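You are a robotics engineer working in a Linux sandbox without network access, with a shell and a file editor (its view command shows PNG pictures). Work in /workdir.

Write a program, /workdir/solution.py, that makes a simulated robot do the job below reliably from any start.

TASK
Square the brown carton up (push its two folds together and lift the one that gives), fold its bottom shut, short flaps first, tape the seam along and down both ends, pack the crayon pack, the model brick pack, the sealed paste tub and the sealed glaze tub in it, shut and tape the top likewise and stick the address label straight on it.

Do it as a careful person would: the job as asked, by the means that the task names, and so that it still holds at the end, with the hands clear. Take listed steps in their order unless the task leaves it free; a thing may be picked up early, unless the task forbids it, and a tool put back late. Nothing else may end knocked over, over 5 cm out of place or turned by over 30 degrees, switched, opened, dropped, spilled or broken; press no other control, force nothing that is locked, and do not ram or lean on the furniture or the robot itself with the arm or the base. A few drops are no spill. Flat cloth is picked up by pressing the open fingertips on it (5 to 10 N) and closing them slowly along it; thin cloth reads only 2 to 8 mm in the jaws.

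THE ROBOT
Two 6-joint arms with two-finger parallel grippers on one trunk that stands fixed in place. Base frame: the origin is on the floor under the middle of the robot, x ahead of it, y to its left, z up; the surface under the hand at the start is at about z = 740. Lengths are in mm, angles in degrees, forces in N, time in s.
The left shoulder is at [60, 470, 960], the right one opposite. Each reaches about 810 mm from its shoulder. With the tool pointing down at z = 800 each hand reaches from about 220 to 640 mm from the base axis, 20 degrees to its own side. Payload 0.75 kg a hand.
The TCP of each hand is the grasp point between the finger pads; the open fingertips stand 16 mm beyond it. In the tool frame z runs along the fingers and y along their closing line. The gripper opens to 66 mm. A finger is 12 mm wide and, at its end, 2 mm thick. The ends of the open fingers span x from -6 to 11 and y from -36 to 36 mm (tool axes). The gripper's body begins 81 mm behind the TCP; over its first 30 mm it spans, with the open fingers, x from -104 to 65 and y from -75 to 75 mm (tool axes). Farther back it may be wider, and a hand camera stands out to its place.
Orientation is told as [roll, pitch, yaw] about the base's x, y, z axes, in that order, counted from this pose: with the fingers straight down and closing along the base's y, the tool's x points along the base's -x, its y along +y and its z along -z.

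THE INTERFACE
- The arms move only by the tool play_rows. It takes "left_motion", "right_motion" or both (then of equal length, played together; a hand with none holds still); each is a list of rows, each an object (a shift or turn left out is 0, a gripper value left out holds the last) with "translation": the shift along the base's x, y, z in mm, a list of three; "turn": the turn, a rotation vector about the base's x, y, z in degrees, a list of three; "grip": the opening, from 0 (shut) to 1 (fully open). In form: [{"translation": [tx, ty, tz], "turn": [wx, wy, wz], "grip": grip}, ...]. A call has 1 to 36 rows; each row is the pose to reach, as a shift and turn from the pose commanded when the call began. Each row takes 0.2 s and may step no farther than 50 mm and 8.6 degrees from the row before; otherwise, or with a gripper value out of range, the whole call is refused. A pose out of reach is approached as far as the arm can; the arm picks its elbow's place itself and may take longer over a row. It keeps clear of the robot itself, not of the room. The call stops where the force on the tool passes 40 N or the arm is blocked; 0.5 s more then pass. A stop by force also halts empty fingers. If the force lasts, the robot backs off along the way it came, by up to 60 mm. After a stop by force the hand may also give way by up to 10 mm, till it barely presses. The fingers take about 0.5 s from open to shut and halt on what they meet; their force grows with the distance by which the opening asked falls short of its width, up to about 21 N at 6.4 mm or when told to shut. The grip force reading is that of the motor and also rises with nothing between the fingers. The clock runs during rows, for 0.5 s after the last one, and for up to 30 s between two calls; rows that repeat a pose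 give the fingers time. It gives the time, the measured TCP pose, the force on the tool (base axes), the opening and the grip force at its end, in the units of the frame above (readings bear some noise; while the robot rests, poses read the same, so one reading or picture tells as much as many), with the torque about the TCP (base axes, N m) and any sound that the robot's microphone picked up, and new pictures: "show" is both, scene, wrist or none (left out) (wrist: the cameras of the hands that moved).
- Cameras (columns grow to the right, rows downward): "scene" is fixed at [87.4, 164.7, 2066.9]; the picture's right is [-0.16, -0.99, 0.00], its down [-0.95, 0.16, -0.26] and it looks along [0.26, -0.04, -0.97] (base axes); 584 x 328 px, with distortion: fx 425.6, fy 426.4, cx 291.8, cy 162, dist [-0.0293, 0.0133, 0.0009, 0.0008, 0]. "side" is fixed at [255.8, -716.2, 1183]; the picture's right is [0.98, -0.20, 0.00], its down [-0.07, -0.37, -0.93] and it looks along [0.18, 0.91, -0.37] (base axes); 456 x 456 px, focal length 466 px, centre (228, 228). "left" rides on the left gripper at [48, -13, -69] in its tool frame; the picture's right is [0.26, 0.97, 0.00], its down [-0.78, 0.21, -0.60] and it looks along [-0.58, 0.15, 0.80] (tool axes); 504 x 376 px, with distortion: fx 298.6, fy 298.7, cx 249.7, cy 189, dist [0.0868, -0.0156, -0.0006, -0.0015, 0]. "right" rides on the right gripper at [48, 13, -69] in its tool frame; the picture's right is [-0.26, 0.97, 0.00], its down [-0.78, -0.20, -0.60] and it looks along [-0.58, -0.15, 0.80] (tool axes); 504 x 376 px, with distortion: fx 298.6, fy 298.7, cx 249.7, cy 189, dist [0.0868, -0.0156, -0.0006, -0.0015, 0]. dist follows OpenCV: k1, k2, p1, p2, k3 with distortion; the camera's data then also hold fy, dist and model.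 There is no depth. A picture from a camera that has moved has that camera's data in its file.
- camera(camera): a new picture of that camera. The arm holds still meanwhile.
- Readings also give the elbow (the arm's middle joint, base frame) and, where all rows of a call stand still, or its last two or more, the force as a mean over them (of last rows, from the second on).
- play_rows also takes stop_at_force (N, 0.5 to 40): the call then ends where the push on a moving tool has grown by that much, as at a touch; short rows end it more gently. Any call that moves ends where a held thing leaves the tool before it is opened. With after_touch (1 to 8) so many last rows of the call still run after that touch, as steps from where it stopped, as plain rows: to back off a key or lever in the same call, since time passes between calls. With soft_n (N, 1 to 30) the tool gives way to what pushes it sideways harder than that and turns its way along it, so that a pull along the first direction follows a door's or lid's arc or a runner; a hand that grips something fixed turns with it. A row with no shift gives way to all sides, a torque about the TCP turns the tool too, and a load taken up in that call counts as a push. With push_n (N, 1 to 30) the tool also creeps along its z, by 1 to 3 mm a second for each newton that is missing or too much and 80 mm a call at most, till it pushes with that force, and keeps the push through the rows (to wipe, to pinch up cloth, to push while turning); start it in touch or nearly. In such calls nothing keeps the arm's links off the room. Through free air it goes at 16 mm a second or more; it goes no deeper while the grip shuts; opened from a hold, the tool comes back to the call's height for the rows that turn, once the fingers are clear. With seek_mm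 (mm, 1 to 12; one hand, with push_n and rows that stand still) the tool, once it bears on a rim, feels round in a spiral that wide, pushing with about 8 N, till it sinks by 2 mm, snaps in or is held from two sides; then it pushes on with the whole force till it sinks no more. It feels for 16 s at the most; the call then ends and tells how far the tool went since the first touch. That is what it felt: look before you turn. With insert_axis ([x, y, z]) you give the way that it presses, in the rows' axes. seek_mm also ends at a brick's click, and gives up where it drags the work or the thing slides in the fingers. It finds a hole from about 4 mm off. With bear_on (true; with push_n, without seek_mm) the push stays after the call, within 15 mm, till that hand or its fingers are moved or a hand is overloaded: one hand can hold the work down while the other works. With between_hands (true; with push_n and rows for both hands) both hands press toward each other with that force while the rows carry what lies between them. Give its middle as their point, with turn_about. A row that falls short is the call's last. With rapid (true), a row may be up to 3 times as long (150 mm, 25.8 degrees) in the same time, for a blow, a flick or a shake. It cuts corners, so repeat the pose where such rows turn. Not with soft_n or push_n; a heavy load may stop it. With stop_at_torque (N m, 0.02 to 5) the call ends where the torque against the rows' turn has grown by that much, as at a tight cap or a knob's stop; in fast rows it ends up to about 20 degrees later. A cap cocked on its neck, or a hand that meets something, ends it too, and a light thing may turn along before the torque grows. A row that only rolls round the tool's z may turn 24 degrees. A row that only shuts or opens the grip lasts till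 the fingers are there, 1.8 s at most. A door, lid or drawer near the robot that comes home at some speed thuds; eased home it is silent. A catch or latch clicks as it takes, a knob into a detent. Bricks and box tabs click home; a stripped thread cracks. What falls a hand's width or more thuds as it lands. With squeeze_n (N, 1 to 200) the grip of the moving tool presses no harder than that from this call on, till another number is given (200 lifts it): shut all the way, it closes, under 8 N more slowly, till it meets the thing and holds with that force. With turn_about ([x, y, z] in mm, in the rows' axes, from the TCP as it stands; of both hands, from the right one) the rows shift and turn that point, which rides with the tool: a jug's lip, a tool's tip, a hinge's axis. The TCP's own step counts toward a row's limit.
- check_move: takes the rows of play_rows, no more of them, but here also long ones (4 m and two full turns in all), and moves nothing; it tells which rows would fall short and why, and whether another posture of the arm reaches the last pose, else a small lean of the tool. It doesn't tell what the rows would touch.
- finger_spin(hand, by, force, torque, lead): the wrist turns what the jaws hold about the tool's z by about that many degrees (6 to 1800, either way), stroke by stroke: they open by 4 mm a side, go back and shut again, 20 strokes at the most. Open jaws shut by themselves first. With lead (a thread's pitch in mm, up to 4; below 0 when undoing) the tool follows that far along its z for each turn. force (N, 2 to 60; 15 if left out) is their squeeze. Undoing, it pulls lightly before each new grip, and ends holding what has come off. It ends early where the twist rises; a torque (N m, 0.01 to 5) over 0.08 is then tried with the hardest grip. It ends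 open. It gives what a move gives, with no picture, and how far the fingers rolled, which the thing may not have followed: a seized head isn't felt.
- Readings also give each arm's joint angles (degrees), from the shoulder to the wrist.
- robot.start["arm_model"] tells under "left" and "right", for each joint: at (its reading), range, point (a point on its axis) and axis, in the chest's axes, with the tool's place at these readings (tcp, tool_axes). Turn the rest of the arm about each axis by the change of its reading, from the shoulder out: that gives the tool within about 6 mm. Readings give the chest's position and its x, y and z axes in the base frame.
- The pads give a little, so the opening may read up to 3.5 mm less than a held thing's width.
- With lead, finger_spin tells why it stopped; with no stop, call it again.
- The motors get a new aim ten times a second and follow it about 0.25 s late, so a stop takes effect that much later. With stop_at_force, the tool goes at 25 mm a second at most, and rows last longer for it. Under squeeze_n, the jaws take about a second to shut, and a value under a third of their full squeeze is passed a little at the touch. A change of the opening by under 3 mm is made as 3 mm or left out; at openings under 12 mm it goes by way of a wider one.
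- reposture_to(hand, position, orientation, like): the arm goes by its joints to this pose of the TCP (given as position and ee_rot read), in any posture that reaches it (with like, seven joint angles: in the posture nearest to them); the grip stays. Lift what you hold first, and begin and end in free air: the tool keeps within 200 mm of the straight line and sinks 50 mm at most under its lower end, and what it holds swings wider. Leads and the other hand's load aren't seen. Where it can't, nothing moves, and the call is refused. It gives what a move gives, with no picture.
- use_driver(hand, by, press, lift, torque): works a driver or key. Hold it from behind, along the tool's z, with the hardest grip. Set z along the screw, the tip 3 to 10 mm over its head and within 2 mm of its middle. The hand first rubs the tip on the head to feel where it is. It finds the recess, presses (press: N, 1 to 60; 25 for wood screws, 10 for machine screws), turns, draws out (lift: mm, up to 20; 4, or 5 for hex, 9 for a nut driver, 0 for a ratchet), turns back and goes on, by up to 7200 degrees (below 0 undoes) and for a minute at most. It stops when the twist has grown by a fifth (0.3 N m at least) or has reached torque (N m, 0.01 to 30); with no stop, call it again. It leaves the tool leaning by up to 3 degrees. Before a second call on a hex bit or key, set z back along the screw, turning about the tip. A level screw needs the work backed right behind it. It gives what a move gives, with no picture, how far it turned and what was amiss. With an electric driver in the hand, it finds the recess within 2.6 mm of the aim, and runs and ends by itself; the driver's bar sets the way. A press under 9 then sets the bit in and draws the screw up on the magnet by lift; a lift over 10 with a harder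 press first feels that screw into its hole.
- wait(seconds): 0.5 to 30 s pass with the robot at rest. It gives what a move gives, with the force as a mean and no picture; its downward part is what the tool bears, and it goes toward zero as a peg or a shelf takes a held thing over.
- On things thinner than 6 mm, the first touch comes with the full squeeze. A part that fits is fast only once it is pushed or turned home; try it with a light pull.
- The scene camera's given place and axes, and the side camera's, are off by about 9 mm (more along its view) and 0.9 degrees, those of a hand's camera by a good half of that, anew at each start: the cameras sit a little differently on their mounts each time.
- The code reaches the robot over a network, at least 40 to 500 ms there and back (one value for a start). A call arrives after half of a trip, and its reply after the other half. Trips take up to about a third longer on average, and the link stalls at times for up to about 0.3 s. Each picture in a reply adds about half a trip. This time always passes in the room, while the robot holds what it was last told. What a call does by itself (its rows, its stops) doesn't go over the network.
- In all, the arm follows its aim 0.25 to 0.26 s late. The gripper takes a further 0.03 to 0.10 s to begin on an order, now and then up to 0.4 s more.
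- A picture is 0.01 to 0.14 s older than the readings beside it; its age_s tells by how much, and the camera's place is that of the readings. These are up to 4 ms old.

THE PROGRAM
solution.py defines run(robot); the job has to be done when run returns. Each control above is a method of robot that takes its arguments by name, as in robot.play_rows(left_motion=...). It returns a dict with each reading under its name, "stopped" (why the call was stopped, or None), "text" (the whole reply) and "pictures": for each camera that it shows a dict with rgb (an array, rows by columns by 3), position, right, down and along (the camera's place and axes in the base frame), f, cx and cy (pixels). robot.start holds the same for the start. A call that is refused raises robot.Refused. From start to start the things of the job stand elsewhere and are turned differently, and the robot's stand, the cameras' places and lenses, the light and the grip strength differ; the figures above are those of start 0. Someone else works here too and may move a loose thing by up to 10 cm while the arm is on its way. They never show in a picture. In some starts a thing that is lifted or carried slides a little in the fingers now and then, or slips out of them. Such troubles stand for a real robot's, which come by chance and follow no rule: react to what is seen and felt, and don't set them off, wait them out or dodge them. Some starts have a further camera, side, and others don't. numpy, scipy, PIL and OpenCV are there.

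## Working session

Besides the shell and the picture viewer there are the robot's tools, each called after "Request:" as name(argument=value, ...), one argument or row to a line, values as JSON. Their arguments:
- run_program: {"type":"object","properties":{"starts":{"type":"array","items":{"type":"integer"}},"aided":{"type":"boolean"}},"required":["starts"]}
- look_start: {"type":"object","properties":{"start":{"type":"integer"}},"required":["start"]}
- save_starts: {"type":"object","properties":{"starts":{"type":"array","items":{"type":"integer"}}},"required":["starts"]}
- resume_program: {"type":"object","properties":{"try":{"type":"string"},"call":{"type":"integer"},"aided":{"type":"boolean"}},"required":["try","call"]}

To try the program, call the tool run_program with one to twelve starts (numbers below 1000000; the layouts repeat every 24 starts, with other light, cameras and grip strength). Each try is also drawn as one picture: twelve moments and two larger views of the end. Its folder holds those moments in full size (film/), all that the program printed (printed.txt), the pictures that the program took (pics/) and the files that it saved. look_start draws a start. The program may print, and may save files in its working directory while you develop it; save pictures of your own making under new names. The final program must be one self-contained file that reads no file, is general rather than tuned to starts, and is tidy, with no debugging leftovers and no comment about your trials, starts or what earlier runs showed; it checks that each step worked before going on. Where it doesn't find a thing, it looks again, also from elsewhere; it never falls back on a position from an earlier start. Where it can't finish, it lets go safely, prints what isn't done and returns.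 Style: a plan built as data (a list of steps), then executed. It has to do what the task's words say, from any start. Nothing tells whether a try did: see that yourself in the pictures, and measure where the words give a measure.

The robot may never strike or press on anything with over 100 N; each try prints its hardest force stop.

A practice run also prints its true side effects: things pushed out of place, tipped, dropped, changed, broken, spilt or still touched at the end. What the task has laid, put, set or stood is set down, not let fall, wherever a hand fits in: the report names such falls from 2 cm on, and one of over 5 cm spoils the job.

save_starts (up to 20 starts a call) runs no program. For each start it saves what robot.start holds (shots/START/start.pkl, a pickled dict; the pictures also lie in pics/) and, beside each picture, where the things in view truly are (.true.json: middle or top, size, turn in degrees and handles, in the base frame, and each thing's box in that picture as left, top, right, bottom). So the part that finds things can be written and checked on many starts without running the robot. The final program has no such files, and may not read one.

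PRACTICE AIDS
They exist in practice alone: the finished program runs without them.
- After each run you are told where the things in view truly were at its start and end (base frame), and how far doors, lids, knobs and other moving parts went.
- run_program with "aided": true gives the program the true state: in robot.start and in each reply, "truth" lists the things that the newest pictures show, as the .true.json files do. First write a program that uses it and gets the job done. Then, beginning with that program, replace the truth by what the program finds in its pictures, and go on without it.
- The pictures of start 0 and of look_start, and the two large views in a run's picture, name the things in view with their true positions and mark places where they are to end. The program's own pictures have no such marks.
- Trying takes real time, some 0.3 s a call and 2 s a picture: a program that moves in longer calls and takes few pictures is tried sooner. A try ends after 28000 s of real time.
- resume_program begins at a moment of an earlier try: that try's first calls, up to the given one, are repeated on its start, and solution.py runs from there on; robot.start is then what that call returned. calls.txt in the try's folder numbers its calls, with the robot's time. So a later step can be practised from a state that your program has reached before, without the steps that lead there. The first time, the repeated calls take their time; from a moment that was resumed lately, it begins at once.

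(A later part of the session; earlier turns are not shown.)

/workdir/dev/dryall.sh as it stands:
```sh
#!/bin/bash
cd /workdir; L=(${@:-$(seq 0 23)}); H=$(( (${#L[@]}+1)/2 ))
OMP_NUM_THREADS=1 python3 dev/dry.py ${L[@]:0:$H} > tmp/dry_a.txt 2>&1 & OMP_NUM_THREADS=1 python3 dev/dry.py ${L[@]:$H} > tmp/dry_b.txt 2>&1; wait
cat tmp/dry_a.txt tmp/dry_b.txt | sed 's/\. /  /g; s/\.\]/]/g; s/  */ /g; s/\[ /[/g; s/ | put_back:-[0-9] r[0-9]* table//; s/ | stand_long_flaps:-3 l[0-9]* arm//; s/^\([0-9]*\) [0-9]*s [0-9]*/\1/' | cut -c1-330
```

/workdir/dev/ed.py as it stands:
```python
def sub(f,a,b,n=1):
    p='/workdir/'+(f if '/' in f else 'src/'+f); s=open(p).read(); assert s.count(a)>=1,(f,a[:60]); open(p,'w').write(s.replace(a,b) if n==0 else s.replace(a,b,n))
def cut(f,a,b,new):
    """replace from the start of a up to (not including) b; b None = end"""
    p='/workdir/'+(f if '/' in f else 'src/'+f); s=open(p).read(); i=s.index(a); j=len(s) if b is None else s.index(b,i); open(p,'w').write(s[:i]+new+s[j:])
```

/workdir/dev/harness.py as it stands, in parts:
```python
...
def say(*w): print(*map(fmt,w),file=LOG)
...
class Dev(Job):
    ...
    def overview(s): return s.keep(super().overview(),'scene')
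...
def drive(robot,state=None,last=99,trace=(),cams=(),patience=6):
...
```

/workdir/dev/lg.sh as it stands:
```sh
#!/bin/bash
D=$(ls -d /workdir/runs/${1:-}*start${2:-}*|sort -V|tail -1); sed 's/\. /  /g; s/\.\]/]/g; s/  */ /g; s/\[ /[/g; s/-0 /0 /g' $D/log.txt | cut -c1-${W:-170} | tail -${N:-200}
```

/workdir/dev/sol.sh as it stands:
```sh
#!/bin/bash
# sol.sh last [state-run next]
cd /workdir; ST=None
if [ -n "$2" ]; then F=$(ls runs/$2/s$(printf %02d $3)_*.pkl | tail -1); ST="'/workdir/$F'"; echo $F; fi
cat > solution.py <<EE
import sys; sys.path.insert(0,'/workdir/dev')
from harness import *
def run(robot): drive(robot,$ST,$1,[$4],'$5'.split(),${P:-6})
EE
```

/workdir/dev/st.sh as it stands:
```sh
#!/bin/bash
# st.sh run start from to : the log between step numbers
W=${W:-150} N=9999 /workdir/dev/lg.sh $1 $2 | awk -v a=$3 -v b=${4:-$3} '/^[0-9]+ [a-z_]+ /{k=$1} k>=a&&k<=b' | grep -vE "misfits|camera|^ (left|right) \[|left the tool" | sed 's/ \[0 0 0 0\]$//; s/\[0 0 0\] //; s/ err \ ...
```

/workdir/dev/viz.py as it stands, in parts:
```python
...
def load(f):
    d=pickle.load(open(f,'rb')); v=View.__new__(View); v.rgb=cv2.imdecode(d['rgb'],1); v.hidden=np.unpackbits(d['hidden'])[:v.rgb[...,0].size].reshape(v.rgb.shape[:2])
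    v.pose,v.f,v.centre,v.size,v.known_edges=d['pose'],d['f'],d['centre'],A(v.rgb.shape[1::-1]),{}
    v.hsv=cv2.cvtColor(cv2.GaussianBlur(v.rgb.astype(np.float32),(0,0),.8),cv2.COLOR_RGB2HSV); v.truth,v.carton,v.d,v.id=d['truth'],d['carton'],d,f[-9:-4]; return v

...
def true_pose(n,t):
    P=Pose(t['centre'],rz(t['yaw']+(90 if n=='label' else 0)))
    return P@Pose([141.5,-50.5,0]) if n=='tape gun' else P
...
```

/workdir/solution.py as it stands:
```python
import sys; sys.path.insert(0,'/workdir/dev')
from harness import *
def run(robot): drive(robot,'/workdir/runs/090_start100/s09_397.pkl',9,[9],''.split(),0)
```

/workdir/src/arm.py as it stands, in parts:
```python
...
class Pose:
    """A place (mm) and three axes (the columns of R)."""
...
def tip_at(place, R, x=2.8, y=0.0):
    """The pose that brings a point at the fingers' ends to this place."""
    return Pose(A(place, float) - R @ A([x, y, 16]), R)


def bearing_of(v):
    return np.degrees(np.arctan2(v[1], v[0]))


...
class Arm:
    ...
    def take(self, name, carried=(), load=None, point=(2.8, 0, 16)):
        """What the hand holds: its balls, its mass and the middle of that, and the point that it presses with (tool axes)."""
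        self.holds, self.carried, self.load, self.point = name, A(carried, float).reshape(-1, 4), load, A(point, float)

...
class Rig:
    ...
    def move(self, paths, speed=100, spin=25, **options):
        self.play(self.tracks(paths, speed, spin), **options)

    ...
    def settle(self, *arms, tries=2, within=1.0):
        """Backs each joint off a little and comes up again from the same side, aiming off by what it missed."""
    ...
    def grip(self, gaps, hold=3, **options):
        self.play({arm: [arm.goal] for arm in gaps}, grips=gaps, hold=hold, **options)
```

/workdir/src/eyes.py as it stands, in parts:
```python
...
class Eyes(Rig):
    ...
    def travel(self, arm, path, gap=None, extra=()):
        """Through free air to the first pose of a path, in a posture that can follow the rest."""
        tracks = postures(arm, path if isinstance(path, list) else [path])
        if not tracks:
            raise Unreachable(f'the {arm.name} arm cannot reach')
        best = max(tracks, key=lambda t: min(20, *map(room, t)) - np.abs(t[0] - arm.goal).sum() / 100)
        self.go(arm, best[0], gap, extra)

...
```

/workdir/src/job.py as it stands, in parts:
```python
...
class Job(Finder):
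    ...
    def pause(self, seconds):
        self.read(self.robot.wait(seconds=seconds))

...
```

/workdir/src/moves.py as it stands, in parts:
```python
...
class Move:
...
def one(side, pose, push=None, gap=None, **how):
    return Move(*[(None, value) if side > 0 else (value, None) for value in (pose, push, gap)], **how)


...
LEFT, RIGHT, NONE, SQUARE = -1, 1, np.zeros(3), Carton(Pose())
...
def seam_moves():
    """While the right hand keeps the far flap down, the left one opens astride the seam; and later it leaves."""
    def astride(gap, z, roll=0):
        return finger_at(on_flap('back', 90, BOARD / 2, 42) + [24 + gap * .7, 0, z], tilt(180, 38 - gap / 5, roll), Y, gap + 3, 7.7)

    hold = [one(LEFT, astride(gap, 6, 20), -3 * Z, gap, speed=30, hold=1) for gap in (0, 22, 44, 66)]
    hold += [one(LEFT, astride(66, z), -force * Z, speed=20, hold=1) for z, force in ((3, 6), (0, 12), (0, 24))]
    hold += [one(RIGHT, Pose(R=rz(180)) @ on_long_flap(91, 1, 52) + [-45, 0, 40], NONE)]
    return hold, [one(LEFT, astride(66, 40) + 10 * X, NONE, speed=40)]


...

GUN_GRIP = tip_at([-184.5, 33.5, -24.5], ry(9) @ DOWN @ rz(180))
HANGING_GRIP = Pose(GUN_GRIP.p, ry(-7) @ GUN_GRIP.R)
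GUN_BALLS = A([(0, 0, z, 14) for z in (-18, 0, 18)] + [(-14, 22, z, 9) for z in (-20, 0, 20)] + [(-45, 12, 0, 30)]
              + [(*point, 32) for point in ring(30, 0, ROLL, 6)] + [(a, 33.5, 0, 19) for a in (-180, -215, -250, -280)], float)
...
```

```bash
cd /workdir; cat > tmp/e.py <<'E'
import sys; sys.path.insert(0,'/workdir/dev')
from ed import *
sub('moves.py',"hold = [one(LEFT, astride(gap, 6, 20), -3 * Z, gap, speed=30, hold=1) for gap in (0, 22, 44, 66)]","hold = [one(LEFT, astride(gap, 4, 20), -4 * Z - gap / 28 * Y, gap, speed=30, hold=1) for gap in (0, 22, 44, 66)]")
sub('moves.py',"hold += [one(LEFT, astride(66, z), -force * Z, speed=20, hold=1) for z, force in ((3, 6), (0, 12), (0, 24))]","hold += [one(LEFT, astride(66, 0), push, speed=20, hold=1) for push in (-6 * Z - 2 * Y, -12 * Z - Y, -24 * Z)]")
E
python3 tmp/e.py
P=2 dev/sol.sh 99 "" "" 9,11,24,26
```

```text
(no output)
```

Request:
run_program(
  starts=[101,106,125],
  aided=true,
)

```text
start 101: the program ran to its end; ended at 1020 s after 533 calls; force stops 0; side effects: carton back bottom is still touched; carton front bottom is still touched; picture: runs/094_start101/film.png
truly, at the start (base frame, mm): brown carton middle [346.0, -54.0, 742.0], turned -76.0 degrees; crayon pack middle [301.0, 293.0, 758.0], turned -91.0 degrees; brown carton inside top [303.0, -65.0, 818.0], turned -76.0 degrees; model brick pack middle [390.0, 202.0, 765.0], turned -91.0 degrees; sealed paste tub middle [391.0, 312.0, 768.0], turned -91.0 degrees; sealed glaze tub middle [299.0, 185.0, 767.0], turned -91.0 degrees; address label middle [498.0, 278.0, 815.0], turned -90.0 degrees; brown carton left bottom flap middle [255.0, -41.0, 748.0], turned to 0.0 degrees (shut 90.0, open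 0.0); brown carton left wall middle [337.0, -20.0, 748.0], turned to 2.0 degrees (shut 90.0, open 0.0); brown carton front bottom flap middle [260.0, -76.0, 742.0], turned to 0.0 degrees (shut 90.0, open 0.0); brown carton left top flap middle [419.0, 1.0, 748.0], turned to 0.0 degrees (shut 90.0, open 0.0); brown carton front top flap middle [432.0, -32.0, 742.0], turned to 0.0 degrees (shut 90.0, open 0.0); order parts board middle [345.0, 252.0, 744.0], turned -91.0 degrees; brown carton back bottom flap middle [297.0, -221.0, 751.0], turned to 0.0 degrees (shut 90.0, open 0.0); brown carton back wall middle [383.0, -199.0, 751.0], turned to 178.0 degrees (shut 90.0, open 0.0); label feeder middle [524.0, 278.0, 777.0], turned -90.0 degrees
truly, at the end (base frame, mm): brown carton middle [334.0, -125.0, 866.0], turned -68.0 degrees; crayon pack middle [301.0, 293.0, 758.0], turned -91.0 degrees; brown carton inside top [406.0, -96.0, 911.0], turned -68.0 degrees; model brick pack middle [390.0, 202.0, 765.0], turned -91.0 degrees; sealed paste tub middle [391.0, 312.0, 768.0], turned -91.0 degrees; sealed glaze tub middle [299.0, 185.0, 767.0], turned -91.0 degrees; address label middle [498.0, 278.0, 815.0], turned -90.0 degrees; brown carton left bottom flap middle [378.0, -31.0, 912.0], turned to 91.2 degrees (shut 90.0, open 0.0); brown carton left wall middle [366.0, 5.0, 866.0], turned to 87.4 degrees (shut 90.0, open 0.0); brown carton front bottom flap middle [370.0, -110.0, 917.0], turned to 90.3 degrees (shut 90.0, open 0.0); brown carton back bottom flap middle [444.0, -88.0, 917.0], turned to 90.4 degrees (shut 90.0, open 0.0); brown carton back wall middle [479.0, -74.0, 866.0], turned to 92.6 degrees (shut 90.0, open 0.0); brown carton right bottom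 flap middle [435.0, -167.0, 909.0], turned to 95.8 degrees (shut 90.0, open 0.0); brown carton left top flap middle [366.0, 5.0, 781.0], turned to 0.0 degrees (shut 90.0, open 0.0); brown carton front top flap middle [335.0, -124.0, 778.0], turned to 1.4 degrees (shut 90.0, open 0.0); brown carton back top flap middle [479.0, -74.0, 778.0], turned to 0.1 degrees (shut 90.0, open 0.0)
truly, parts that move: brown carton left bottom flap turns from 90 (shut) to 0 (open) degrees: 0 at the start, 0 to 151.4 on the way, 91.2 at the end; brown carton left wall turns from 90 (shut) to 0 (open) degrees: 2 at the start, 2 to 135 on the way, 87.4 at the end; brown carton front bottom flap turns from 90 (shut) to 0 (open) degrees: 0 at the start, -2.1 to 90.3 on the way, 90.3 at the end; brown carton left top flap turns from 90 (shut) to 0 (open) degrees: 0 at the start, 0 to 0 on the way, 0 at the end; brown carton front top flap turns from 90 (shut) to 0 (open) degrees: 0 at the start, 0 to 2.1 on the way, 1.4 at the end; brown carton back bottom flap turns from 90 (shut) to 0 (open) degrees: 0 at the start, -4.1 to 90.5 on the way, 90.4 at the end; brown carton back wall turns from 90 (shut) to 0 (open) degrees: 178 at the start, 45 to 178 on the way, 92.6 at the end; brown carton right bottom flap turns from 90 (shut) to 0 (open) degrees: -0 at the start, -0 to 159.6 on the way, 95.8 at the end
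tape: the gun does not show in the hand
fold_long_flaps: the long flaps do not stay down

start 106: the program ran to its end; ended at 1115 s after 553 calls; force stops 0; side effects: carton back bottom is still touched; carton front bottom is still touched; tape gun is still touched; picture: runs/094_start106/film.png
truly, at the start (base frame, mm): brown carton middle [499.0, -20.0, 742.0], turned -82.0 degrees; crayon pack middle [422.0, 173.0, 758.0], turned 0.0 degrees; brown carton inside top [454.0, -26.0, 818.0], turned -82.0 degrees; model brick pack middle [512.0, 263.0, 765.0], turned 0.0 degrees; sealed paste tub middle [402.0, 263.0, 768.0], turned 0.0 degrees; sealed glaze tub middle [530.0, 173.0, 767.0], turned 0.0 degrees; address label middle [624.0, 297.0, 815.0], turned -92.0 degrees; brown carton front bottom flap middle [411.0, -32.0, 742.0], turned to 0.0 degrees (shut 90.0, open 0.0); brown carton left bottom flap middle [410.0, 3.0, 748.0], turned to 0.0 degrees (shut 90.0, open 0.0); brown carton back bottom flap middle [431.0, -181.0, 751.0], turned to 0.0 degrees (shut 90.0, open 0.0); order parts board middle [462.0, 218.0, 744.0], turned 0.0 degrees; brown carton left wall middle [494.0, 15.0, 748.0], turned to 2.0 degrees (shut 90.0, open 0.0); brown carton right bottom flap middle [440.0, -215.0, 744.0], turned to -0.0 degrees (shut 90.0, open 0.0); brown carton back wall middle [519.0, -168.0, 751.0], turned to 178.0 degrees (shut 90.0, open 0.0); brown carton left top flap middle [578.0, 27.0, 748.0], turned to 0.0 degrees (shut 90.0, open 0.0); brown carton front top flap middle [587.0, -8.0, 742.0], turned to 0.0 degrees (shut 90.0, open 0.0)
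truly, at the end (base frame, mm): brown carton middle [326.0, -132.0, 866.0], turned -68.0 degrees; crayon pack middle [422.0, 174.0, 758.0], turned -1.0 degrees; brown carton inside top [397.0, -103.0, 911.0], turned -68.0 degrees; model brick pack middle [512.0, 263.0, 765.0], turned 0.0 degrees; sealed paste tub middle [402.0, 263.0, 768.0], turned 0.0 degrees; sealed glaze tub middle [530.0, 173.0, 767.0], turned 0.0 degrees; address label middle [624.0, 297.0, 815.0], turned -92.0 degrees; brown carton left bottom flap middle [369.0, -38.0, 910.0], turned to 94.4 degrees (shut 90.0, open 0.0); brown carton front bottom flap middle [361.0, -118.0, 917.0], turned to 90.4 degrees (shut 90.0, open 0.0); red tape gun middle [533.0, -381.0, 1005.0], turned 76.0 degrees; brown carton left wall middle [356.0, -2.0, 866.0], turned to 87.4 degrees (shut 90.0, open 0.0); brown carton back bottom flap middle [435.0, -95.0, 917.0], turned to 90.5 degrees (shut 90.0, open 0.0); brown carton back wall middle [471.0, -80.0, 866.0], turned to 92.6 degrees (shut 90.0, open 0.0); brown carton right bottom flap middle [428.0, -174.0, 908.0], turned to 97.4 degrees (shut 90.0, open 0.0); brown carton left top flap middle [356.0, -2.0, 781.0], turned to -0.1 degrees (shut 90.0, open 0.0); brown carton back top flap middle [470.0, -81.0, 778.0], turned to 1.4 degrees (shut 90.0, open 0.0)
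truly, parts that move: brown carton front bottom flap turns from 90 (shut) to 0 (open) degrees: 0 at the start, -7.8 to 90.4 on the way, 90.4 at the end; brown carton left bottom flap turns from 90 (shut) to 0 (open) degrees: 0 at the start, 0 to 156.5 on the way, 94.4 at the end; brown carton back bottom flap turns from 90 (shut) to 0 (open) degrees: 0 at the start, -4.5 to 90.5 on the way, 90.5 at the end; brown carton left wall turns from 90 (shut) to 0 (open) degrees: 2 at the start, 2 to 135 on the way, 87.4 at the end; brown carton right bottom flap turns from 90 (shut) to 0 (open) degrees: -0 at the start, -0 to 161.5 on the way, 97.4 at the end; brown carton back wall turns from 90 (shut) to 0 (open) degrees: 178 at the start, 45 to 178 on the way, 92.6 at the end; brown carton left top flap turns from 90 (shut) to 0 (open) degrees: 0 at the start, -0.1 to 0 on the way, -0.1 at the end; brown carton front top flap turns from 90 (shut) to 0 (open) degrees: 0 at the start, -0.3 to 3.3 on the way, 0.4 at the end
tape: the gun does not show in the hand
tape: the gun does not show in the hand

start 125: the program ran to its end; ended at 1082 s after 522 calls; force stops 0; side effects: carton back bottom is still touched; carton front bottom is still touched; picture: runs/094_start125/film.png
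truly, at the start (base frame, mm): crayon pack middle [301.0, 293.0, 758.0], turned -91.0 degrees; brown carton inside top [303.0, -65.0, 818.0], turned -76.0 degrees; model brick pack middle [390.0, 202.0, 765.0], turned -91.0 degrees; sealed paste tub middle [391.0, 312.0, 768.0], turned -91.0 degrees; sealed glaze tub middle [299.0, 185.0, 767.0], turned -91.0 degrees; address label middle [498.0, 279.0, 815.0], turned -90.0 degrees; label feeder middle [524.0, 278.0, 777.0], turned -90.0 degrees; brown carton left bottom flap middle [255.0, -41.0, 748.0], turned to 0.0 degrees (shut 90.0, open 0.0); brown carton left wall middle [337.0, -20.0, 748.0], turned to 2.0 degrees (shut 90.0, open 0.0); brown carton front bottom flap middle [260.0, -76.0, 742.0], turned to 0.0 degrees (shut 90.0, open 0.0); order parts board middle [345.0, 252.0, 744.0], turned -91.0 degrees; brown carton left top flap middle [419.0, 1.0, 748.0], turned to 0.0 degrees (shut 90.0, open 0.0); brown carton front top flap middle [432.0, -32.0, 742.0], turned to 0.0 degrees (shut 90.0, open 0.0); brown carton back bottom flap middle [297.0, -221.0, 751.0], turned to 0.0 degrees (shut 90.0, open 0.0); brown carton back wall middle [383.0, -199.0, 751.0], turned to 178.0 degrees (shut 90.0, open 0.0); brown carton right bottom flap middle [310.0, -254.0, 744.0], turned to -0.0 degrees (shut 90.0, open 0.0)
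truly, at the end (base frame, mm): brown carton middle [326.0, -124.0, 866.0], turned -70.0 degrees; crayon pack middle [301.0, 293.0, 758.0], turned -91.0 degrees; brown carton inside top [398.0, -97.0, 911.0], turned -70.0 degrees; model brick pack middle [390.0, 202.0, 765.0], turned -91.0 degrees; sealed paste tub middle [391.0, 312.0, 768.0], turned -91.0 degrees; sealed glaze tub middle [299.0, 185.0, 767.0], turned -91.0 degrees; address label middle [498.0, 279.0, 815.0], turned -90.0 degrees; brown carton left bottom flap middle [373.0, -32.0, 912.0], turned to 91.0 degrees (shut 90.0, open 0.0); brown carton front bottom flap middle [362.0, -110.0, 917.0], turned to 90.2 degrees (shut 90.0, open 0.0); brown carton left wall middle [361.0, 5.0, 866.0], turned to 87.4 degrees (shut 90.0, open 0.0); brown carton back bottom flap middle [437.0, -90.0, 917.0], turned to 90.4 degrees (shut 90.0, open 0.0); brown carton back wall middle [473.0, -77.0, 866.0], turned to 92.6 degrees (shut 90.0, open 0.0); brown carton right bottom flap middle [426.0, -169.0, 912.0], turned to 91.9 degrees (shut 90.0, open 0.0); brown carton left top flap middle [361.0, 5.0, 781.0], turned to 0.0 degrees (shut 90.0, open 0.0); brown carton front top flap middle [328.0, -123.0, 778.0], turned to 2.1 degrees (shut 90.0, open 0.0); brown carton back top flap middle [473.0, -77.0, 778.0], turned to -0.4 degrees (shut 90.0, open 0.0)
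truly, parts that move: brown carton left bottom flap turns from 90 (shut) to 0 (open) degrees: 0 at the start, -0.1 to 154 on the way, 91 at the end; brown carton left wall turns from 90 (shut) to 0 (open) degrees: 2 at the start, 2 to 135 on the way, 87.4 at the end; brown carton front bottom flap turns from 90 (shut) to 0 (open) degrees: 0 at the start, -7.2 to 90.3 on the way, 90.2 at the end; brown carton left top flap turns from 90 (shut) to 0 (open) degrees: 0 at the start, 0 to 0 on the way, 0 at the end; brown carton front top flap turns from 90 (shut) to 0 (open) degrees: 0 at the start, -0.1 to 3.1 on the way, 2.1 at the end; brown carton back bottom flap turns from 90 (shut) to 0 (open) degrees: 0 at the start, -3.9 to 90.4 on the way, 90.4 at the end; brown carton back wall turns from 90 (shut) to 0 (open) degrees: 178 at the start, 45 to 178 on the way, 92.6 at the end; brown carton right bottom flap turns from 90 (shut) to 0 (open) degrees: -0 at the start, -0 to 155.6 on the way, 91.9 at the end
tape: the gun does not show in the hand
fold_long_flaps: the long flaps do not stay down
```

```bash
cd /workdir; for s in 101 106 125; do echo == $s; dev/st.sh 094 $s 0 99 | grep -v "OFF\|^ [0-9]* [lr]\[" | grep -E "^[0-9N]|FAILED|grip|STOP|BAD|MOVED|gun" | tr '\n' ';' | sed 's/ @[0-9]*;/;/g' | cut -c1-1300; echo; done; sed -n 150,236p src/eyes.py | grep -n "def " ; cat src/things.py
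```

```text
== 101
0 calibrate;1 survey; find tape gun 82 [617 -368 769] e;2 line_up;3 open_up;4 square_up;5 stand_long_flaps;6 bring_to_work;7 stand_long_flaps;8 fold_short_flaps;9 fold_long_flaps;10 fetch_gun; find tape gun 377 [617 -369 769] e; confirm tape gun 384 [616 -369 769] e;11 tape; grip 392 pitch 7.1 [-1.3 -0.1 -0.6] share 0.10/8 e [-23.2 -34.9 21.5];FAILED @392 Failed('the gun does not show in the hand') tape:335 measure_gun:327;None recover;9 fold_long_flaps;FAILED @466 Failed('the long flaps do not stay down') fold_long_flaps:298;None recover;9 fold_long_flaps;FAILED @532 Failed('the long flaps do not stay down') fold_long_flaps:298;

== 106
0 calibrate;1 survey; find tape gun 81 [632 -385 769] e;2 line_up;3 open_up;4 square_up;5 stand_long_flaps;6 bring_to_work;7 stand_long_flaps;8 fold_short_flaps;9 fold_long_flaps;10 fetch_gun; find tape gun 343 [632 -385 769] e; confirm tape gun 348 [631 -386 769] e;11 tape; grip 357 pitch 2.5 [-3.8 -0.2 0 ] share 0.13/10 e [-66.3 -22.6 5.3];FAILED @357 Failed('the gun does not show in the hand') tape:335 measure_gun:327;None recover;9 fold_long_flaps;10 fetch_gun; find tape gun 438 [637 -383 769] e; confirm tape gun 444 [636 -383 769] e;11 tape; grip 454 pitch 1.7 [-0.3 0 0.2] share 0.21/17 e [-69.3 -25.4 10.1];FAILED @454 Failed('the gun does not show in the hand') tape:335 measure_gun:327;None recover;9 fold_long_flaps;10 fetch_gun; find tape gun 535 [638 -391 769] e; confirm tape gun 541 [637 -392 769] e;11 tape; grip 552 pitch -5.8 [0.5 -0.1 0.1] share 0.18/13 e [-70.4 -17.3 10.9];FAILED @552 Failed('the gun does not show in the hand') tape:335 measure_gun:327;

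== 125
0 calibrate;1 survey; find tape gun 84 [618 -368 769] e;2 line_up;3 open_up;4 square_up;5 stand_long_flaps;6 bring_to_work;7 stand_long_flaps;8 fold_short_flaps;9 fold_long_flaps;10 fetch_gun; find tape gun 369 [618 -368 769] e; confirm tape gun 375 [617 -369 769] e;11 tape; grip 382 pitch 4.6 [0.1 0 -0.2] share 0.07/5 e [-24.4 -32.9 24.5];FAILED @382 Failed('the gun does not show in the hand') tape:335 measure_gun:327;None recover;9 fold_long_flaps;FAILED @455 Failed('the long flaps do not stay down') fold_long_flaps:298;None recover;9 fold_long_flaps;FAILED @521 Failed('the long flaps do not stay down') fold_long_flaps:298;

6:    def telling_postures(self, arm, carton, count):
26:    def calibrate(self):
57:    def camera_error(self, view, spread):
59:        def carton(x):
65:    def adjust(self, carton, sightings, mounts):
70:        def mount(arm, x):
74:        def misfits(x):
from sight import *

# ---------------------------------------------------------------- the rigid things, as convex parts of one tint each

CELL = 3.0
GRID = np.stack(np.meshgrid(np.arange(120, 860, CELL), np.arange(-680, 620, CELL), [0], indexing='ij'), -1)[:, :, 0]


def cuboid(size, middle=(0, 0, 0)):
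    return CORNERS * size + middle


def drum(radius, low, high, middle=(0, 0)):
    return np.vstack([ring(radius, z, middle) for z in (low, high)])


class Body:
    def __init__(self, level, period, bulk, *parts, prints=()):
        """level: its origin's usual height; period: the turn after which it looks the same; bulk: blocks that fill it."""
        self.level, self.period, self.bulk, self.parts, self.prints = level, period, bulk, parts, prints
        self.size, self.middle = bulk[0].size, np.mean([points.mean(0) for _, points in parts], 0)

    def blocks(self, pose):
        return [Block(pose @ block.pose, block.size) for block in self.bulk]

    def spot(self, view, near=None, within=1e4, rest=None):
        """The pose at which its colours match the picture best, and how well, up to 1."""
        rest = rest or Pose([0, 0, self.level])
        patches = [(tint, rest(points)) for tint, points in self.parts + self.prints]
        half = int(max(np.linalg.norm(points[:, :2], axis=1).max() for _, points in patches) / CELL) + 6
        seen = {}
        for tint, points in patches:
            grid = GRID + [0, 0, points[:, 2].max()]
            seen[tint] = np.float32(np.where(view.shows(grid), view.sample(view.tinted(tint), view.project(grid)), .3))
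        allowed = True if near is None else np.linalg.norm(GRID[..., :2] - near[:2], axis=2) < within
        found = []
        for yaw in np.arange(0, self.period, 8):
            plan = np.zeros((2 * half + 1,) * 2, np.uint8)
            for tint, points in patches:
                corners = np.int32(np.rint((points @ rz(yaw).T)[:, 1::-1] / CELL * 16 + half * 16))
                cv2.fillConvexPoly(plan, cv2.convexHull(corners), list(seen).index(tint) + 1, shift=4)
            score = 1
            for k, level in enumerate(seen.values()):
                own = np.float32(plan == k + 1)
                beside = cv2.dilate(own, np.ones((11, 11))) - cv2.dilate(own, np.ones((3, 3)))
                match = cv2.filter2D(level, -1, own / own.sum() - beside / beside.sum(), borderType=cv2.BORDER_CONSTANT)
                score *= np.maximum(match, 0) ** (1 / len(seen))
            score = score * allowed
            found.append((score.max(), score.argmax(), yaw))
        score, cell, yaw = max(found)
        return Pose(GRID.reshape(-1, 3)[cell], rz(yaw)) @ rest, score

    def fit(self, views, pose, spread, move=nudged, screens=()):
        """The pose at which its outlines lie on the pictures' edges, and the fit."""
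        x = np.zeros(len(spread))
        for search in (True, False):
            now = move(pose, x)
            pieces = [(view.edges(tint), now.inv()(outline(view, now(points)))) for view in views for tint, points in self.parts]
            lines = np.vstack([piece for _, piece in pieces])
            owner = np.repeat(range(len(pieces)), [len(piece) for _, piece in pieces])
            sights = [(edges, owner == k) for k, (edges, _) in enumerate(pieces)]
            fit = Fit(sights, lambda x: (move(pose, x)(lines), list(screens)), spread, search, x)
            x = fit.x
        return move(pose, x), fit


def pack(tint, size, label):
    top = size[2] / 2 * Z
    return Body(TRAY + top[2], 180, [Block(Pose(), size)], (tint, cuboid(size)), (tint, cuboid([*size[:2], 0], top)),
                prints=(('white', cuboid([*label, 0], top)),))


def tub(tint, width, height):
    return Body(TRAY + height / 2, 1, [Block(Pose(), [width, width, height])], (tint, drum(width / 2, height / 2 - 9, height / 2)))


TRAY, ROLL = TABLE + 8, (-105.5, 60.5)
GUN_BULK = [Block(Pose([-229, 33.5, -6]), [130, 22, 46]), Block(Pose([-30, 12, 0]), [84, 52, 58]), Block(Pose([-130, 30, -26]), [110, 70, 6])]
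GUN_BULK += [Block(Pose([*ROLL, 0], rz(a)), [104, 42, 58]) for a in (0, 45, 90, 135)]
ITEMS = {'crayon pack': pack('red', [100, 46, 20], [76, 28]), 'model brick pack': pack('yellow', [72, 46, 34], [54, 28]),
         'paste tub': tub('blue', 52, 40), 'glaze tub': tub('green', 42, 38)}
THINGS = {**ITEMS,
          'tape gun': Body(TABLE + 29, 360, GUN_BULK, ('orange', drum(53.5, -24, 24, ROLL)), ('red', ring(37, 24, ROLL)),
                           ('red', cuboid([130, 21, 34], [-229, 33.5, 0]))),
          'label': Body(TABLE + 75, 360, [Block(Pose([26, 0, -37.5]), [118, 120, 75])],
                        ('black', cuboid([110, 120, 70], [30, 0, -36])), ('white', cuboid([114, 76, 0])))}
STUCK_LABEL = Body(0, 180, [Block(Pose(), [114, 76, 0])], ('white', cuboid([114, 76, 0])))
GUN_HEAD = Body(0, 360, GUN_BULK, ('orange', drum(53.5, -24, 24, ROLL)), ('orange', drum(12.3, -24, 24)))


def hanging_label(droop):
    """The border of the label's printed face, in the axes of the hand that pinches its end."""
    slopes = np.radians(droop * np.linspace(0, 1, 6) ** .6)
    middle = np.cumsum([(2.8, 0, -1)] + [(0, -19 * np.sin(a), 19 * np.cos(a)) for a in slopes], 0)
    return border(np.vstack([middle - 38 * X, middle[::-1] + 38 * X]))
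```

```bash
cd /workdir; cat dev/sv.py | head -30; ls runs/094_start101/v03[89]* runs/094_start106/v035*; python3 - <<'E'
import pickle,cv2,numpy as np
ims=[]
for f in ('094_start101/v0392l','094_start106/v0357l','094_start101/v0384r','094_start106/v0348r'):
    d=pickle.load(open(f'/workdir/runs/{f}.pkl','rb')); ims.append(cv2.imdecode(d['rgb'],1)[::-1,::-1,::-1]); print(d['truth'].get('red tape gun'), d['R'][1])
cv2.imwrite('/workdir/m.png',np.vstack([np.hstack(ims[:2]),np.hstack(ims[2:])]))
E
```

```text
"""sv.py run cols scale ids... : show saved views"""
import sys; sys.path.insert(0,'/workdir/dev')
from viz import *
import eyes
D=sorted(glob.glob('/workdir/runs/%s*'%sys.argv[1]))[0] if '_' not in sys.argv[1] else '/workdir/runs/'+sys.argv[1]
T=[]
for i in sys.argv[4:]:
  for f in sorted(glob.glob(D+'/v*%s*.pkl'%i.rjust(4,'0'))):
    v=load(f); im=v.rgb[:,:,::-1].copy(); im=np.ascontiguousarray(im[::-1,::-1]) if v.id[-1]!='s' else im; cv2.putText(im,v.id,(4,14),0,.5,(0,255,255),1); T.append(im)
sheet(T,int(sys.argv[2]),float(sys.argv[3]))
runs/094_start101/v0384r.pkl
runs/094_start101/v0392l.pkl
runs/094_start101/v0393s.pkl
runs/094_start106/v0357l.pkl
runs/094_start106/v0358s.pklTraceback (most recent call last):
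  File "<stdin>", line 4, in <module>
ModuleNotFoundError: No module named 'arm'
```

View /workdir/m.png

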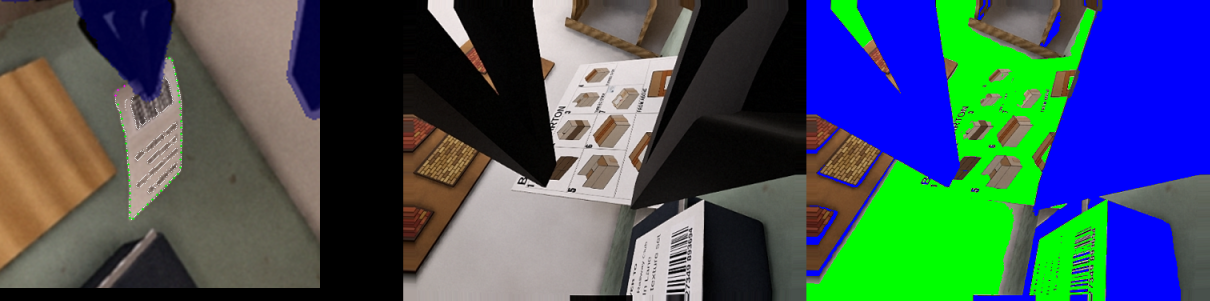

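```bash
cd /workdir; cat > tmp/t2.py <<'E'
import sys; sys.path.insert(0,'/workdir/dev')
from harness import *
ims=[]
for f in ('094_start101/v0392l','094_start106/v0357l','094_start101/v0384r','094_start106/v0358s'):
    d=pickle.load(open(f'/workdir/runs/{f}.pkl','rb')); im=cv2.imdecode(d['rgb'],1)[:,:,::-1]; im=im[::-1,::-1] if f[-1]!='s' else cv2.resize(im[20:260,180:500],(504,376)); ims.append(im); t=d['truth'].get('red tape gun'); print(t and {k:t[k] for k in t if k in('centre','handles','tilt','yaw')}, d['R'][1], d['grip'].get('tape gun') and (d['R'][0]@d['grip']['tape gun'].inv())([[-141.5,50.5,0],[-235.5,33.5,0]]).round().tolist())
cv2.imwrite('/workdir/m.png',cv2.resize(np.vstack([np.hstack(ims[:2]),np.hstack(ims[2:])]),None,fx=.8,fy=.8))
E
cd tmp; python3 t2.py
```

```text
{'centre': [568.0, -407.0, 1010.0], 'yaw': 53.0, 'tilt': 122, 'handles': [[514.0, -461.0, 1066.0]]} 21.7 [[526.0, -426.0, 1010.0], [546.0, -477.0, 1088.0]]
{'centre': [537.0, -412.0, 1007.0], 'yaw': 84.0, 'tilt': 104, 'handles': [[525.0, -469.0, 1083.0]]} 22.0 [[525.0, -426.0, 1012.0], [545.0, -476.0, 1091.0]]
{'centre': [472.0, -359.0, 769.0], 'yaw': 18.0, 'tilt': 0, 'handles': [[389.0, -404.0, 769.0]]} 55.9 None
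{'centre': [537.0, -412.0, 1007.0], 'yaw': 84.0, 'tilt': 104, 'handles': [[525.0, -469.0, 1083.0]]} 22.0 [[525.0, -426.0, 1012.0], [545.0, -476.0, 1091.0]]
```

View /workdir/m.png

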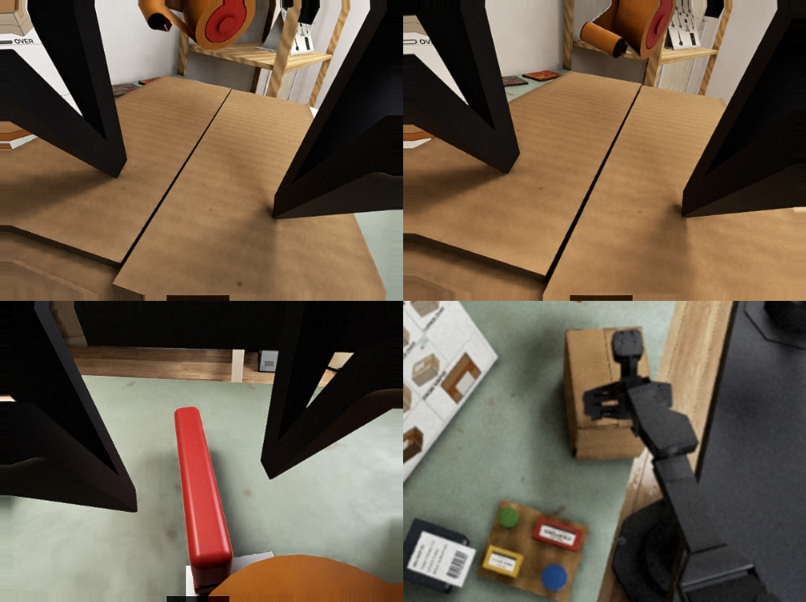

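```bash
cd /workdir; ls runs/094_start101/s1*; cat > solution.py <<'E'
import sys; sys.path.insert(0,'/workdir/dev')
from harness import *
import glob
def run(robot):
    b=drive(robot,glob.glob('/workdir/runs/094_start101/s10_*.pkl')[0],9); R=b.R
    def gun():
        b.overview(); t=b.tr['red tape gun']; return b.G@true_pose('tape gun',t),t
    def pitch():
        _,t=gun(); d=A(t['handles'][0])-t['centre']; return '%.0f'%np.degrees(np.arcsin(d[2]/95.5))
    b.things.pop('tape gun')
    for a,c,p in ((-184.5,-24.5,9),(-180,-16,9),(-177,-10,9),(-175,-3,9),(-172,-14,25),(-180,-24.5,9)):
        P,_=gun(); P=Pose([*P.p[:2],769],rz(bearing_of(P.R[:,0]))); H=P@tip_at([a,33.5,c],ry(-p+18)@DOWN@rz(180)) if 0 else P@tip_at([a,33.5,c],ry(9 if p==9 else -p)@DOWN@rz(180))
        try: b.travel(R,[H+75*Z,H],56)
        except Failed as e: say(a,c,p,e); continue
        b.settle(R); b.move({R:H+12*Z},speed=60); b.settle(R); b.move({R:H},speed=25); b.grip({R:0},hold=5)
        out=['gap',R.gap,'F',b.reply['right_grip_force']]; R.take('tape gun',(),(.3,H.inv()(P([-110,35,0]))))
        b.move({R:H+90*Z},speed=60); t0=b.reply['time']
        for k in range(4):
            out+=[pitch()+'@%.1f'%(b.reply['time']-t0)]; b.pause(1.5)
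        out+=['gap',R.gap]; say(a,c,p,*out)
        b.move({R:H+4*Z},speed=40); R.take(None); b.grip({R:56}); b.move({R:H+90*Z})
E
ls runs/094_start101/s10*
```

```text
runs/094_start101/s10_371.pkl
runs/094_start101/s11_389.pkl
runs/094_start101/s10_371.pkl
```

Request:
resume_program(
  try="094_start101",
  call=371,
  aided=true,
)

```text
start 101: the program ran to its end; ended at 970 s after 132 calls; force stops 0; side effects: carton back bottom is still touched; carton front bottom is still touched; picture: runs/095_start101/film.png
truly, at the start (base frame, mm): brown carton middle [346.0, -54.0, 742.0], turned -76.0 degrees; crayon pack middle [301.0, 293.0, 758.0], turned -91.0 degrees; brown carton inside top [303.0, -65.0, 818.0], turned -76.0 degrees; model brick pack middle [390.0, 202.0, 765.0], turned -91.0 degrees; sealed paste tub middle [391.0, 312.0, 768.0], turned -91.0 degrees; sealed glaze tub middle [299.0, 185.0, 767.0], turned -91.0 degrees; address label middle [498.0, 278.0, 815.0], turned -90.0 degrees; brown carton left bottom flap middle [255.0, -41.0, 748.0], turned to 0.0 degrees (shut 90.0, open 0.0); brown carton left wall middle [337.0, -20.0, 748.0], turned to 2.0 degrees (shut 90.0, open 0.0); brown carton front bottom flap middle [260.0, -76.0, 742.0], turned to 0.0 degrees (shut 90.0, open 0.0); brown carton left top flap middle [419.0, 1.0, 748.0], turned to 0.0 degrees (shut 90.0, open 0.0); brown carton front top flap middle [432.0, -32.0, 742.0], turned to 0.0 degrees (shut 90.0, open 0.0); order parts board middle [345.0, 252.0, 744.0], turned -91.0 degrees; brown carton back bottom flap middle [297.0, -221.0, 751.0], turned to 0.0 degrees (shut 90.0, open 0.0); brown carton back wall middle [383.0, -199.0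, 751.0], turned to 178.0 degrees (shut 90.0, open 0.0); label feeder middle [524.0, 278.0, 777.0], turned -90.0 degrees
truly, at the end (base frame, mm): brown carton middle [348.0, -153.0, 866.0], turned -69.0 degrees; crayon pack middle [301.0, 293.0, 758.0], turned -91.0 degrees; brown carton inside top [419.0, -126.0, 911.0], turned -69.0 degrees; model brick pack middle [390.0, 202.0, 765.0], turned -91.0 degrees; sealed paste tub middle [391.0, 312.0, 768.0], turned -91.0 degrees; sealed glaze tub middle [299.0, 185.0, 767.0], turned -91.0 degrees; address label middle [498.0, 278.0, 815.0], turned -90.0 degrees; brown carton left bottom flap middle [392.0, -61.0, 912.0], turned to 91.3 degrees (shut 90.0, open 0.0); brown carton front bottom flap middle [383.0, -140.0, 917.0], turned to 90.1 degrees (shut 90.0, open 0.0); brown carton left wall middle [380.0, -24.0, 866.0], turned to 87.4 degrees (shut 90.0, open 0.0); brown carton back bottom flap middle [458.0, -118.0, 917.0], turned to 90.5 degrees (shut 90.0, open 0.0); red tape gun middle [486.0, -368.0, 769.0], turned 19.0 degrees; brown carton back wall middle [493.0, -104.0, 866.0], turned to 92.6 degrees (shut 90.0, open 0.0); brown carton right bottom flap middle [449.0, -197.0, 909.0], turned to 96.0 degrees (shut 90.0, open 0.0); brown carton left top flap middle [380.0, -24.0, 781.0], turned to 0.0 degrees (shut 90.0, open 0.0); brown carton right wall middle [461.0, -233.0, 866.0], turned to 87.4 degrees (shut 90.0, open 0.0)
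truly, parts that move: brown carton left bottom flap turns from 90 (shut) to 0 (open) degrees: 0 at the start, 0 to 151.4 on the way, 91.3 at the end; brown carton left wall turns from 90 (shut) to 0 (open) degrees: 2 at the start, 2 to 135 on the way, 87.4 at the end; brown carton front bottom flap turns from 90 (shut) to 0 (open) degrees: 0 at the start, -2.1 to 90.3 on the way, 90.1 at the end; brown carton left top flap turns from 90 (shut) to 0 (open) degrees: 0 at the start, 0 to 0 on the way, 0 at the end; brown carton front top flap turns from 90 (shut) to 0 (open) degrees: 0 at the start, 0 to 2.8 on the way, 0.1 at the end; brown carton back bottom flap turns from 90 (shut) to 0 (open) degrees: 0 at the start, -4.1 to 90.5 on the way, 90.5 at the end; brown carton back wall turns from 90 (shut) to 0 (open) degrees: 178 at the start, 45 to 178 on the way, 92.6 at the end; brown carton right bottom flap turns from 90 (shut) to 0 (open) degrees: -0 at the start, -0 to 159.6 on the way, 96 at the end
```

```bash
cd /workdir; dev/lg.sh 095; grep -n "" runs/094_start101/calls.txt | sed -n 384,394p | cut -c1-100; grep -E "^(38[5-9]|39[0-2]) 1" runs/094_start101/track.txt | cut -d' ' -f1-9
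```

```text
-184.5 -24.5 9 gap 21.7 F 33.3 28@0.0 28@2.4 28@4.7 28@7.1 gap 21.7
 MOVED 396 tape gun [476.0, -358.0, 837.0] [475.0, -361.0, 769.0] 0.00
-180 -16 9 gap 21.7 F 33.5 13@0.0 15@2.4 15@4.8 15@7.2 gap 21.7
 MOVED 418 tape gun [478.0, -361.0, 847.0] [479.0, -365.0, 769.0] 1.00
-177 -10 9 gap 21.7 F 33.1 2@0.0 3@2.4 3@4.8 2@7.2 gap 21.7
 MOVED 440 tape gun [481.0, -364.0, 856.0] [482.0, -365.0, 769.0] 0.00
-175 -3 9 gap 21.7 F 32.8 1@0.0 1@2.4 0@4.7 0@7.1 gap 21.7
 MOVED 460 tape gun [480.0, -366.0, 856.0] [483.0, -366.0, 769.0] 0.00
-172 -14 25 gap 21.7 F 33.8 3@0.0 3@2.4 2@4.7 2@7.1 gap 21.7
 MOVED 482 tape gun [483.0, -366.0, 855.0] [482.0, -369.0, 769.0] 0.00
-180 -24.5 9 gap 21.7 F 33.3 28@0.0 28@2.4 28@4.9 29@7.2 gap 21.7
384:384 782.4 s camera
385:385 784.9 s play_rows
386:386 786.7 s play_rows
387:387 788.4 s play_rows
388:388 790.8 s play_rows
389:389 793.4 s play_rows
390:390 800.0 s play_rows
391:391 800.8 s reposture_to
392:392 800.9 s camera
393:393 801.4 s camera
394:394 804.1 s play_rows
385 1 0 12.258 30.692 105.439 0.171 51.888 168.613
386 1 0 12.258 30.692 105.439 0.171 51.888 168.613
387 1 0 12.265 32.343 105.476 0.129 50.202 168.69
388 1 0 12.265 32.343 105.476 0.129 50.202 168.69
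389 1 1 12.211 21.225 102.999 0.387 63.789 168.143
390 1 1 -7.263 3.714 129.012 -33.453 -50.977 68.837
```

```bash
cd /workdir; cat > tmp/e.py <<'E'
import sys; sys.path.insert(0,'/workdir/dev')
from ed import *
cut('moves.py','GUN_GRIP =','GUN_BALLS','GUN_GRIP = tip_at([-175, 33.5, -5], ry(2) @ DOWN @ rz(180))\n')
sub('job.py','HANGING_GRIP','GUN_GRIP',0)
E
python3 tmp/e.py; grep -n HANGING_GRIP src/* dev/*.py; dev/dryall.sh 4 5 10 16;  for s in 101 125; do dev/st.sh 094 $s 9 11 | grep -E "carton|FAILED|recover"; done
```

```text
4 [489 -49 -1] 10 | [420 -54] 10 | [415 -127 113] 8 | fold_long_flaps:3 l294 arm | [345 -6 96] 8 | [418 -129 112] 6
5 [478 -34 4] 1 | [482 -17 0] 7 | [487 -14 -1] 9 | [420 -54] 10 | [415 -127 113] 8 | fold_long_flaps:3 l294 arm | [365 -2 95] 5 | [418 -129 112] 6 | peel_label:3 l488 bench
10 [492 -5 -2] 9 | [496 -1 -2] 9 | [420 -54] 10 | [415 -127 113] 8 | fold_long_flaps:3 l294 arm | [350 -6 95] 3 | turn_over:3 l398 paste tub | [418 -129 112] 6
16 [486 34 1] 9 | [487 32 -0] 9 | [420 -54] 10 | [411 -118 113] 8 | fold_long_flaps:3 l294 arm | [371 -3 95] 2 | turn_over:0 r398 tape gun | [426 -112 115] 5 | FAILED fold_long_flaps Unreachable('the right arm cannot reach') ['fold_long_flaps:294', 'do:81', 'approach:66', 'travel:78']
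 carton 0370r [415 -135 867] 111 open 92 [90 90 91 86] share 0.51/255 e -1 [91 96 89 90]
FAILED @392 Failed('the gun does not show in the hand') tape:335 measure_gun:327
None recover @393
 carton 0407l [408 -121 867] 111 open 92 [91 96 53 54] share 0.68/681 e 0 [91 96 52 53]
 carton 0465r [410 -119 867] 111 open 93 [90 90 1 91] share 0.69/282 e 0 [91 96 90 90]
FAILED @466 Failed('the long flaps do not stay down') fold_long_flaps:298
None recover @467
 carton 0475l [402 -105 867] 111 open 92 [91 96 54 54] share 0.70/649 e 0 [91 96 53 53]
 carton 0531r [404 -104 867] 111 open 93 [90 90 1 91] share 0.70/287 e 0 [91 96 90 90]
FAILED @532 Failed('the long flaps do not stay down') fold_long_flaps:298
 carton 0362r [411 -135 867] 112 open 92 [90 90 84 86] share 0.48/209 e 0 [91 92 89 90]
FAILED @382 Failed('the gun does not show in the hand') tape:335 measure_gun:327
None recover @383
 carton 0397l [404 -119 867] 111 open 93 [91 92 51 56] share 0.65/636 e 0 [91 92 52 53]
 carton 0454r [405 -118 867] 111 open 93 [90 90 2 86] share 0.52/209 e 0 [91 92 90 90]
FAILED @455 Failed('the long flaps do not stay down') fold_long_flaps:298
None recover @456
 carton 0464l [396 -106 867] 110 open 93 [90 92 53 54] share 0.65/588 e 0 [91 92 53 53]
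 carton 0520r [398 -104 867] 110 open 93 [90 90 2 91] share 0.67/270 e 0 [91 92 90 90]
FAILED @521 Failed('the long flaps do not stay down') fold_long_flaps:298grep: src/__pycache__: Is a directory
```

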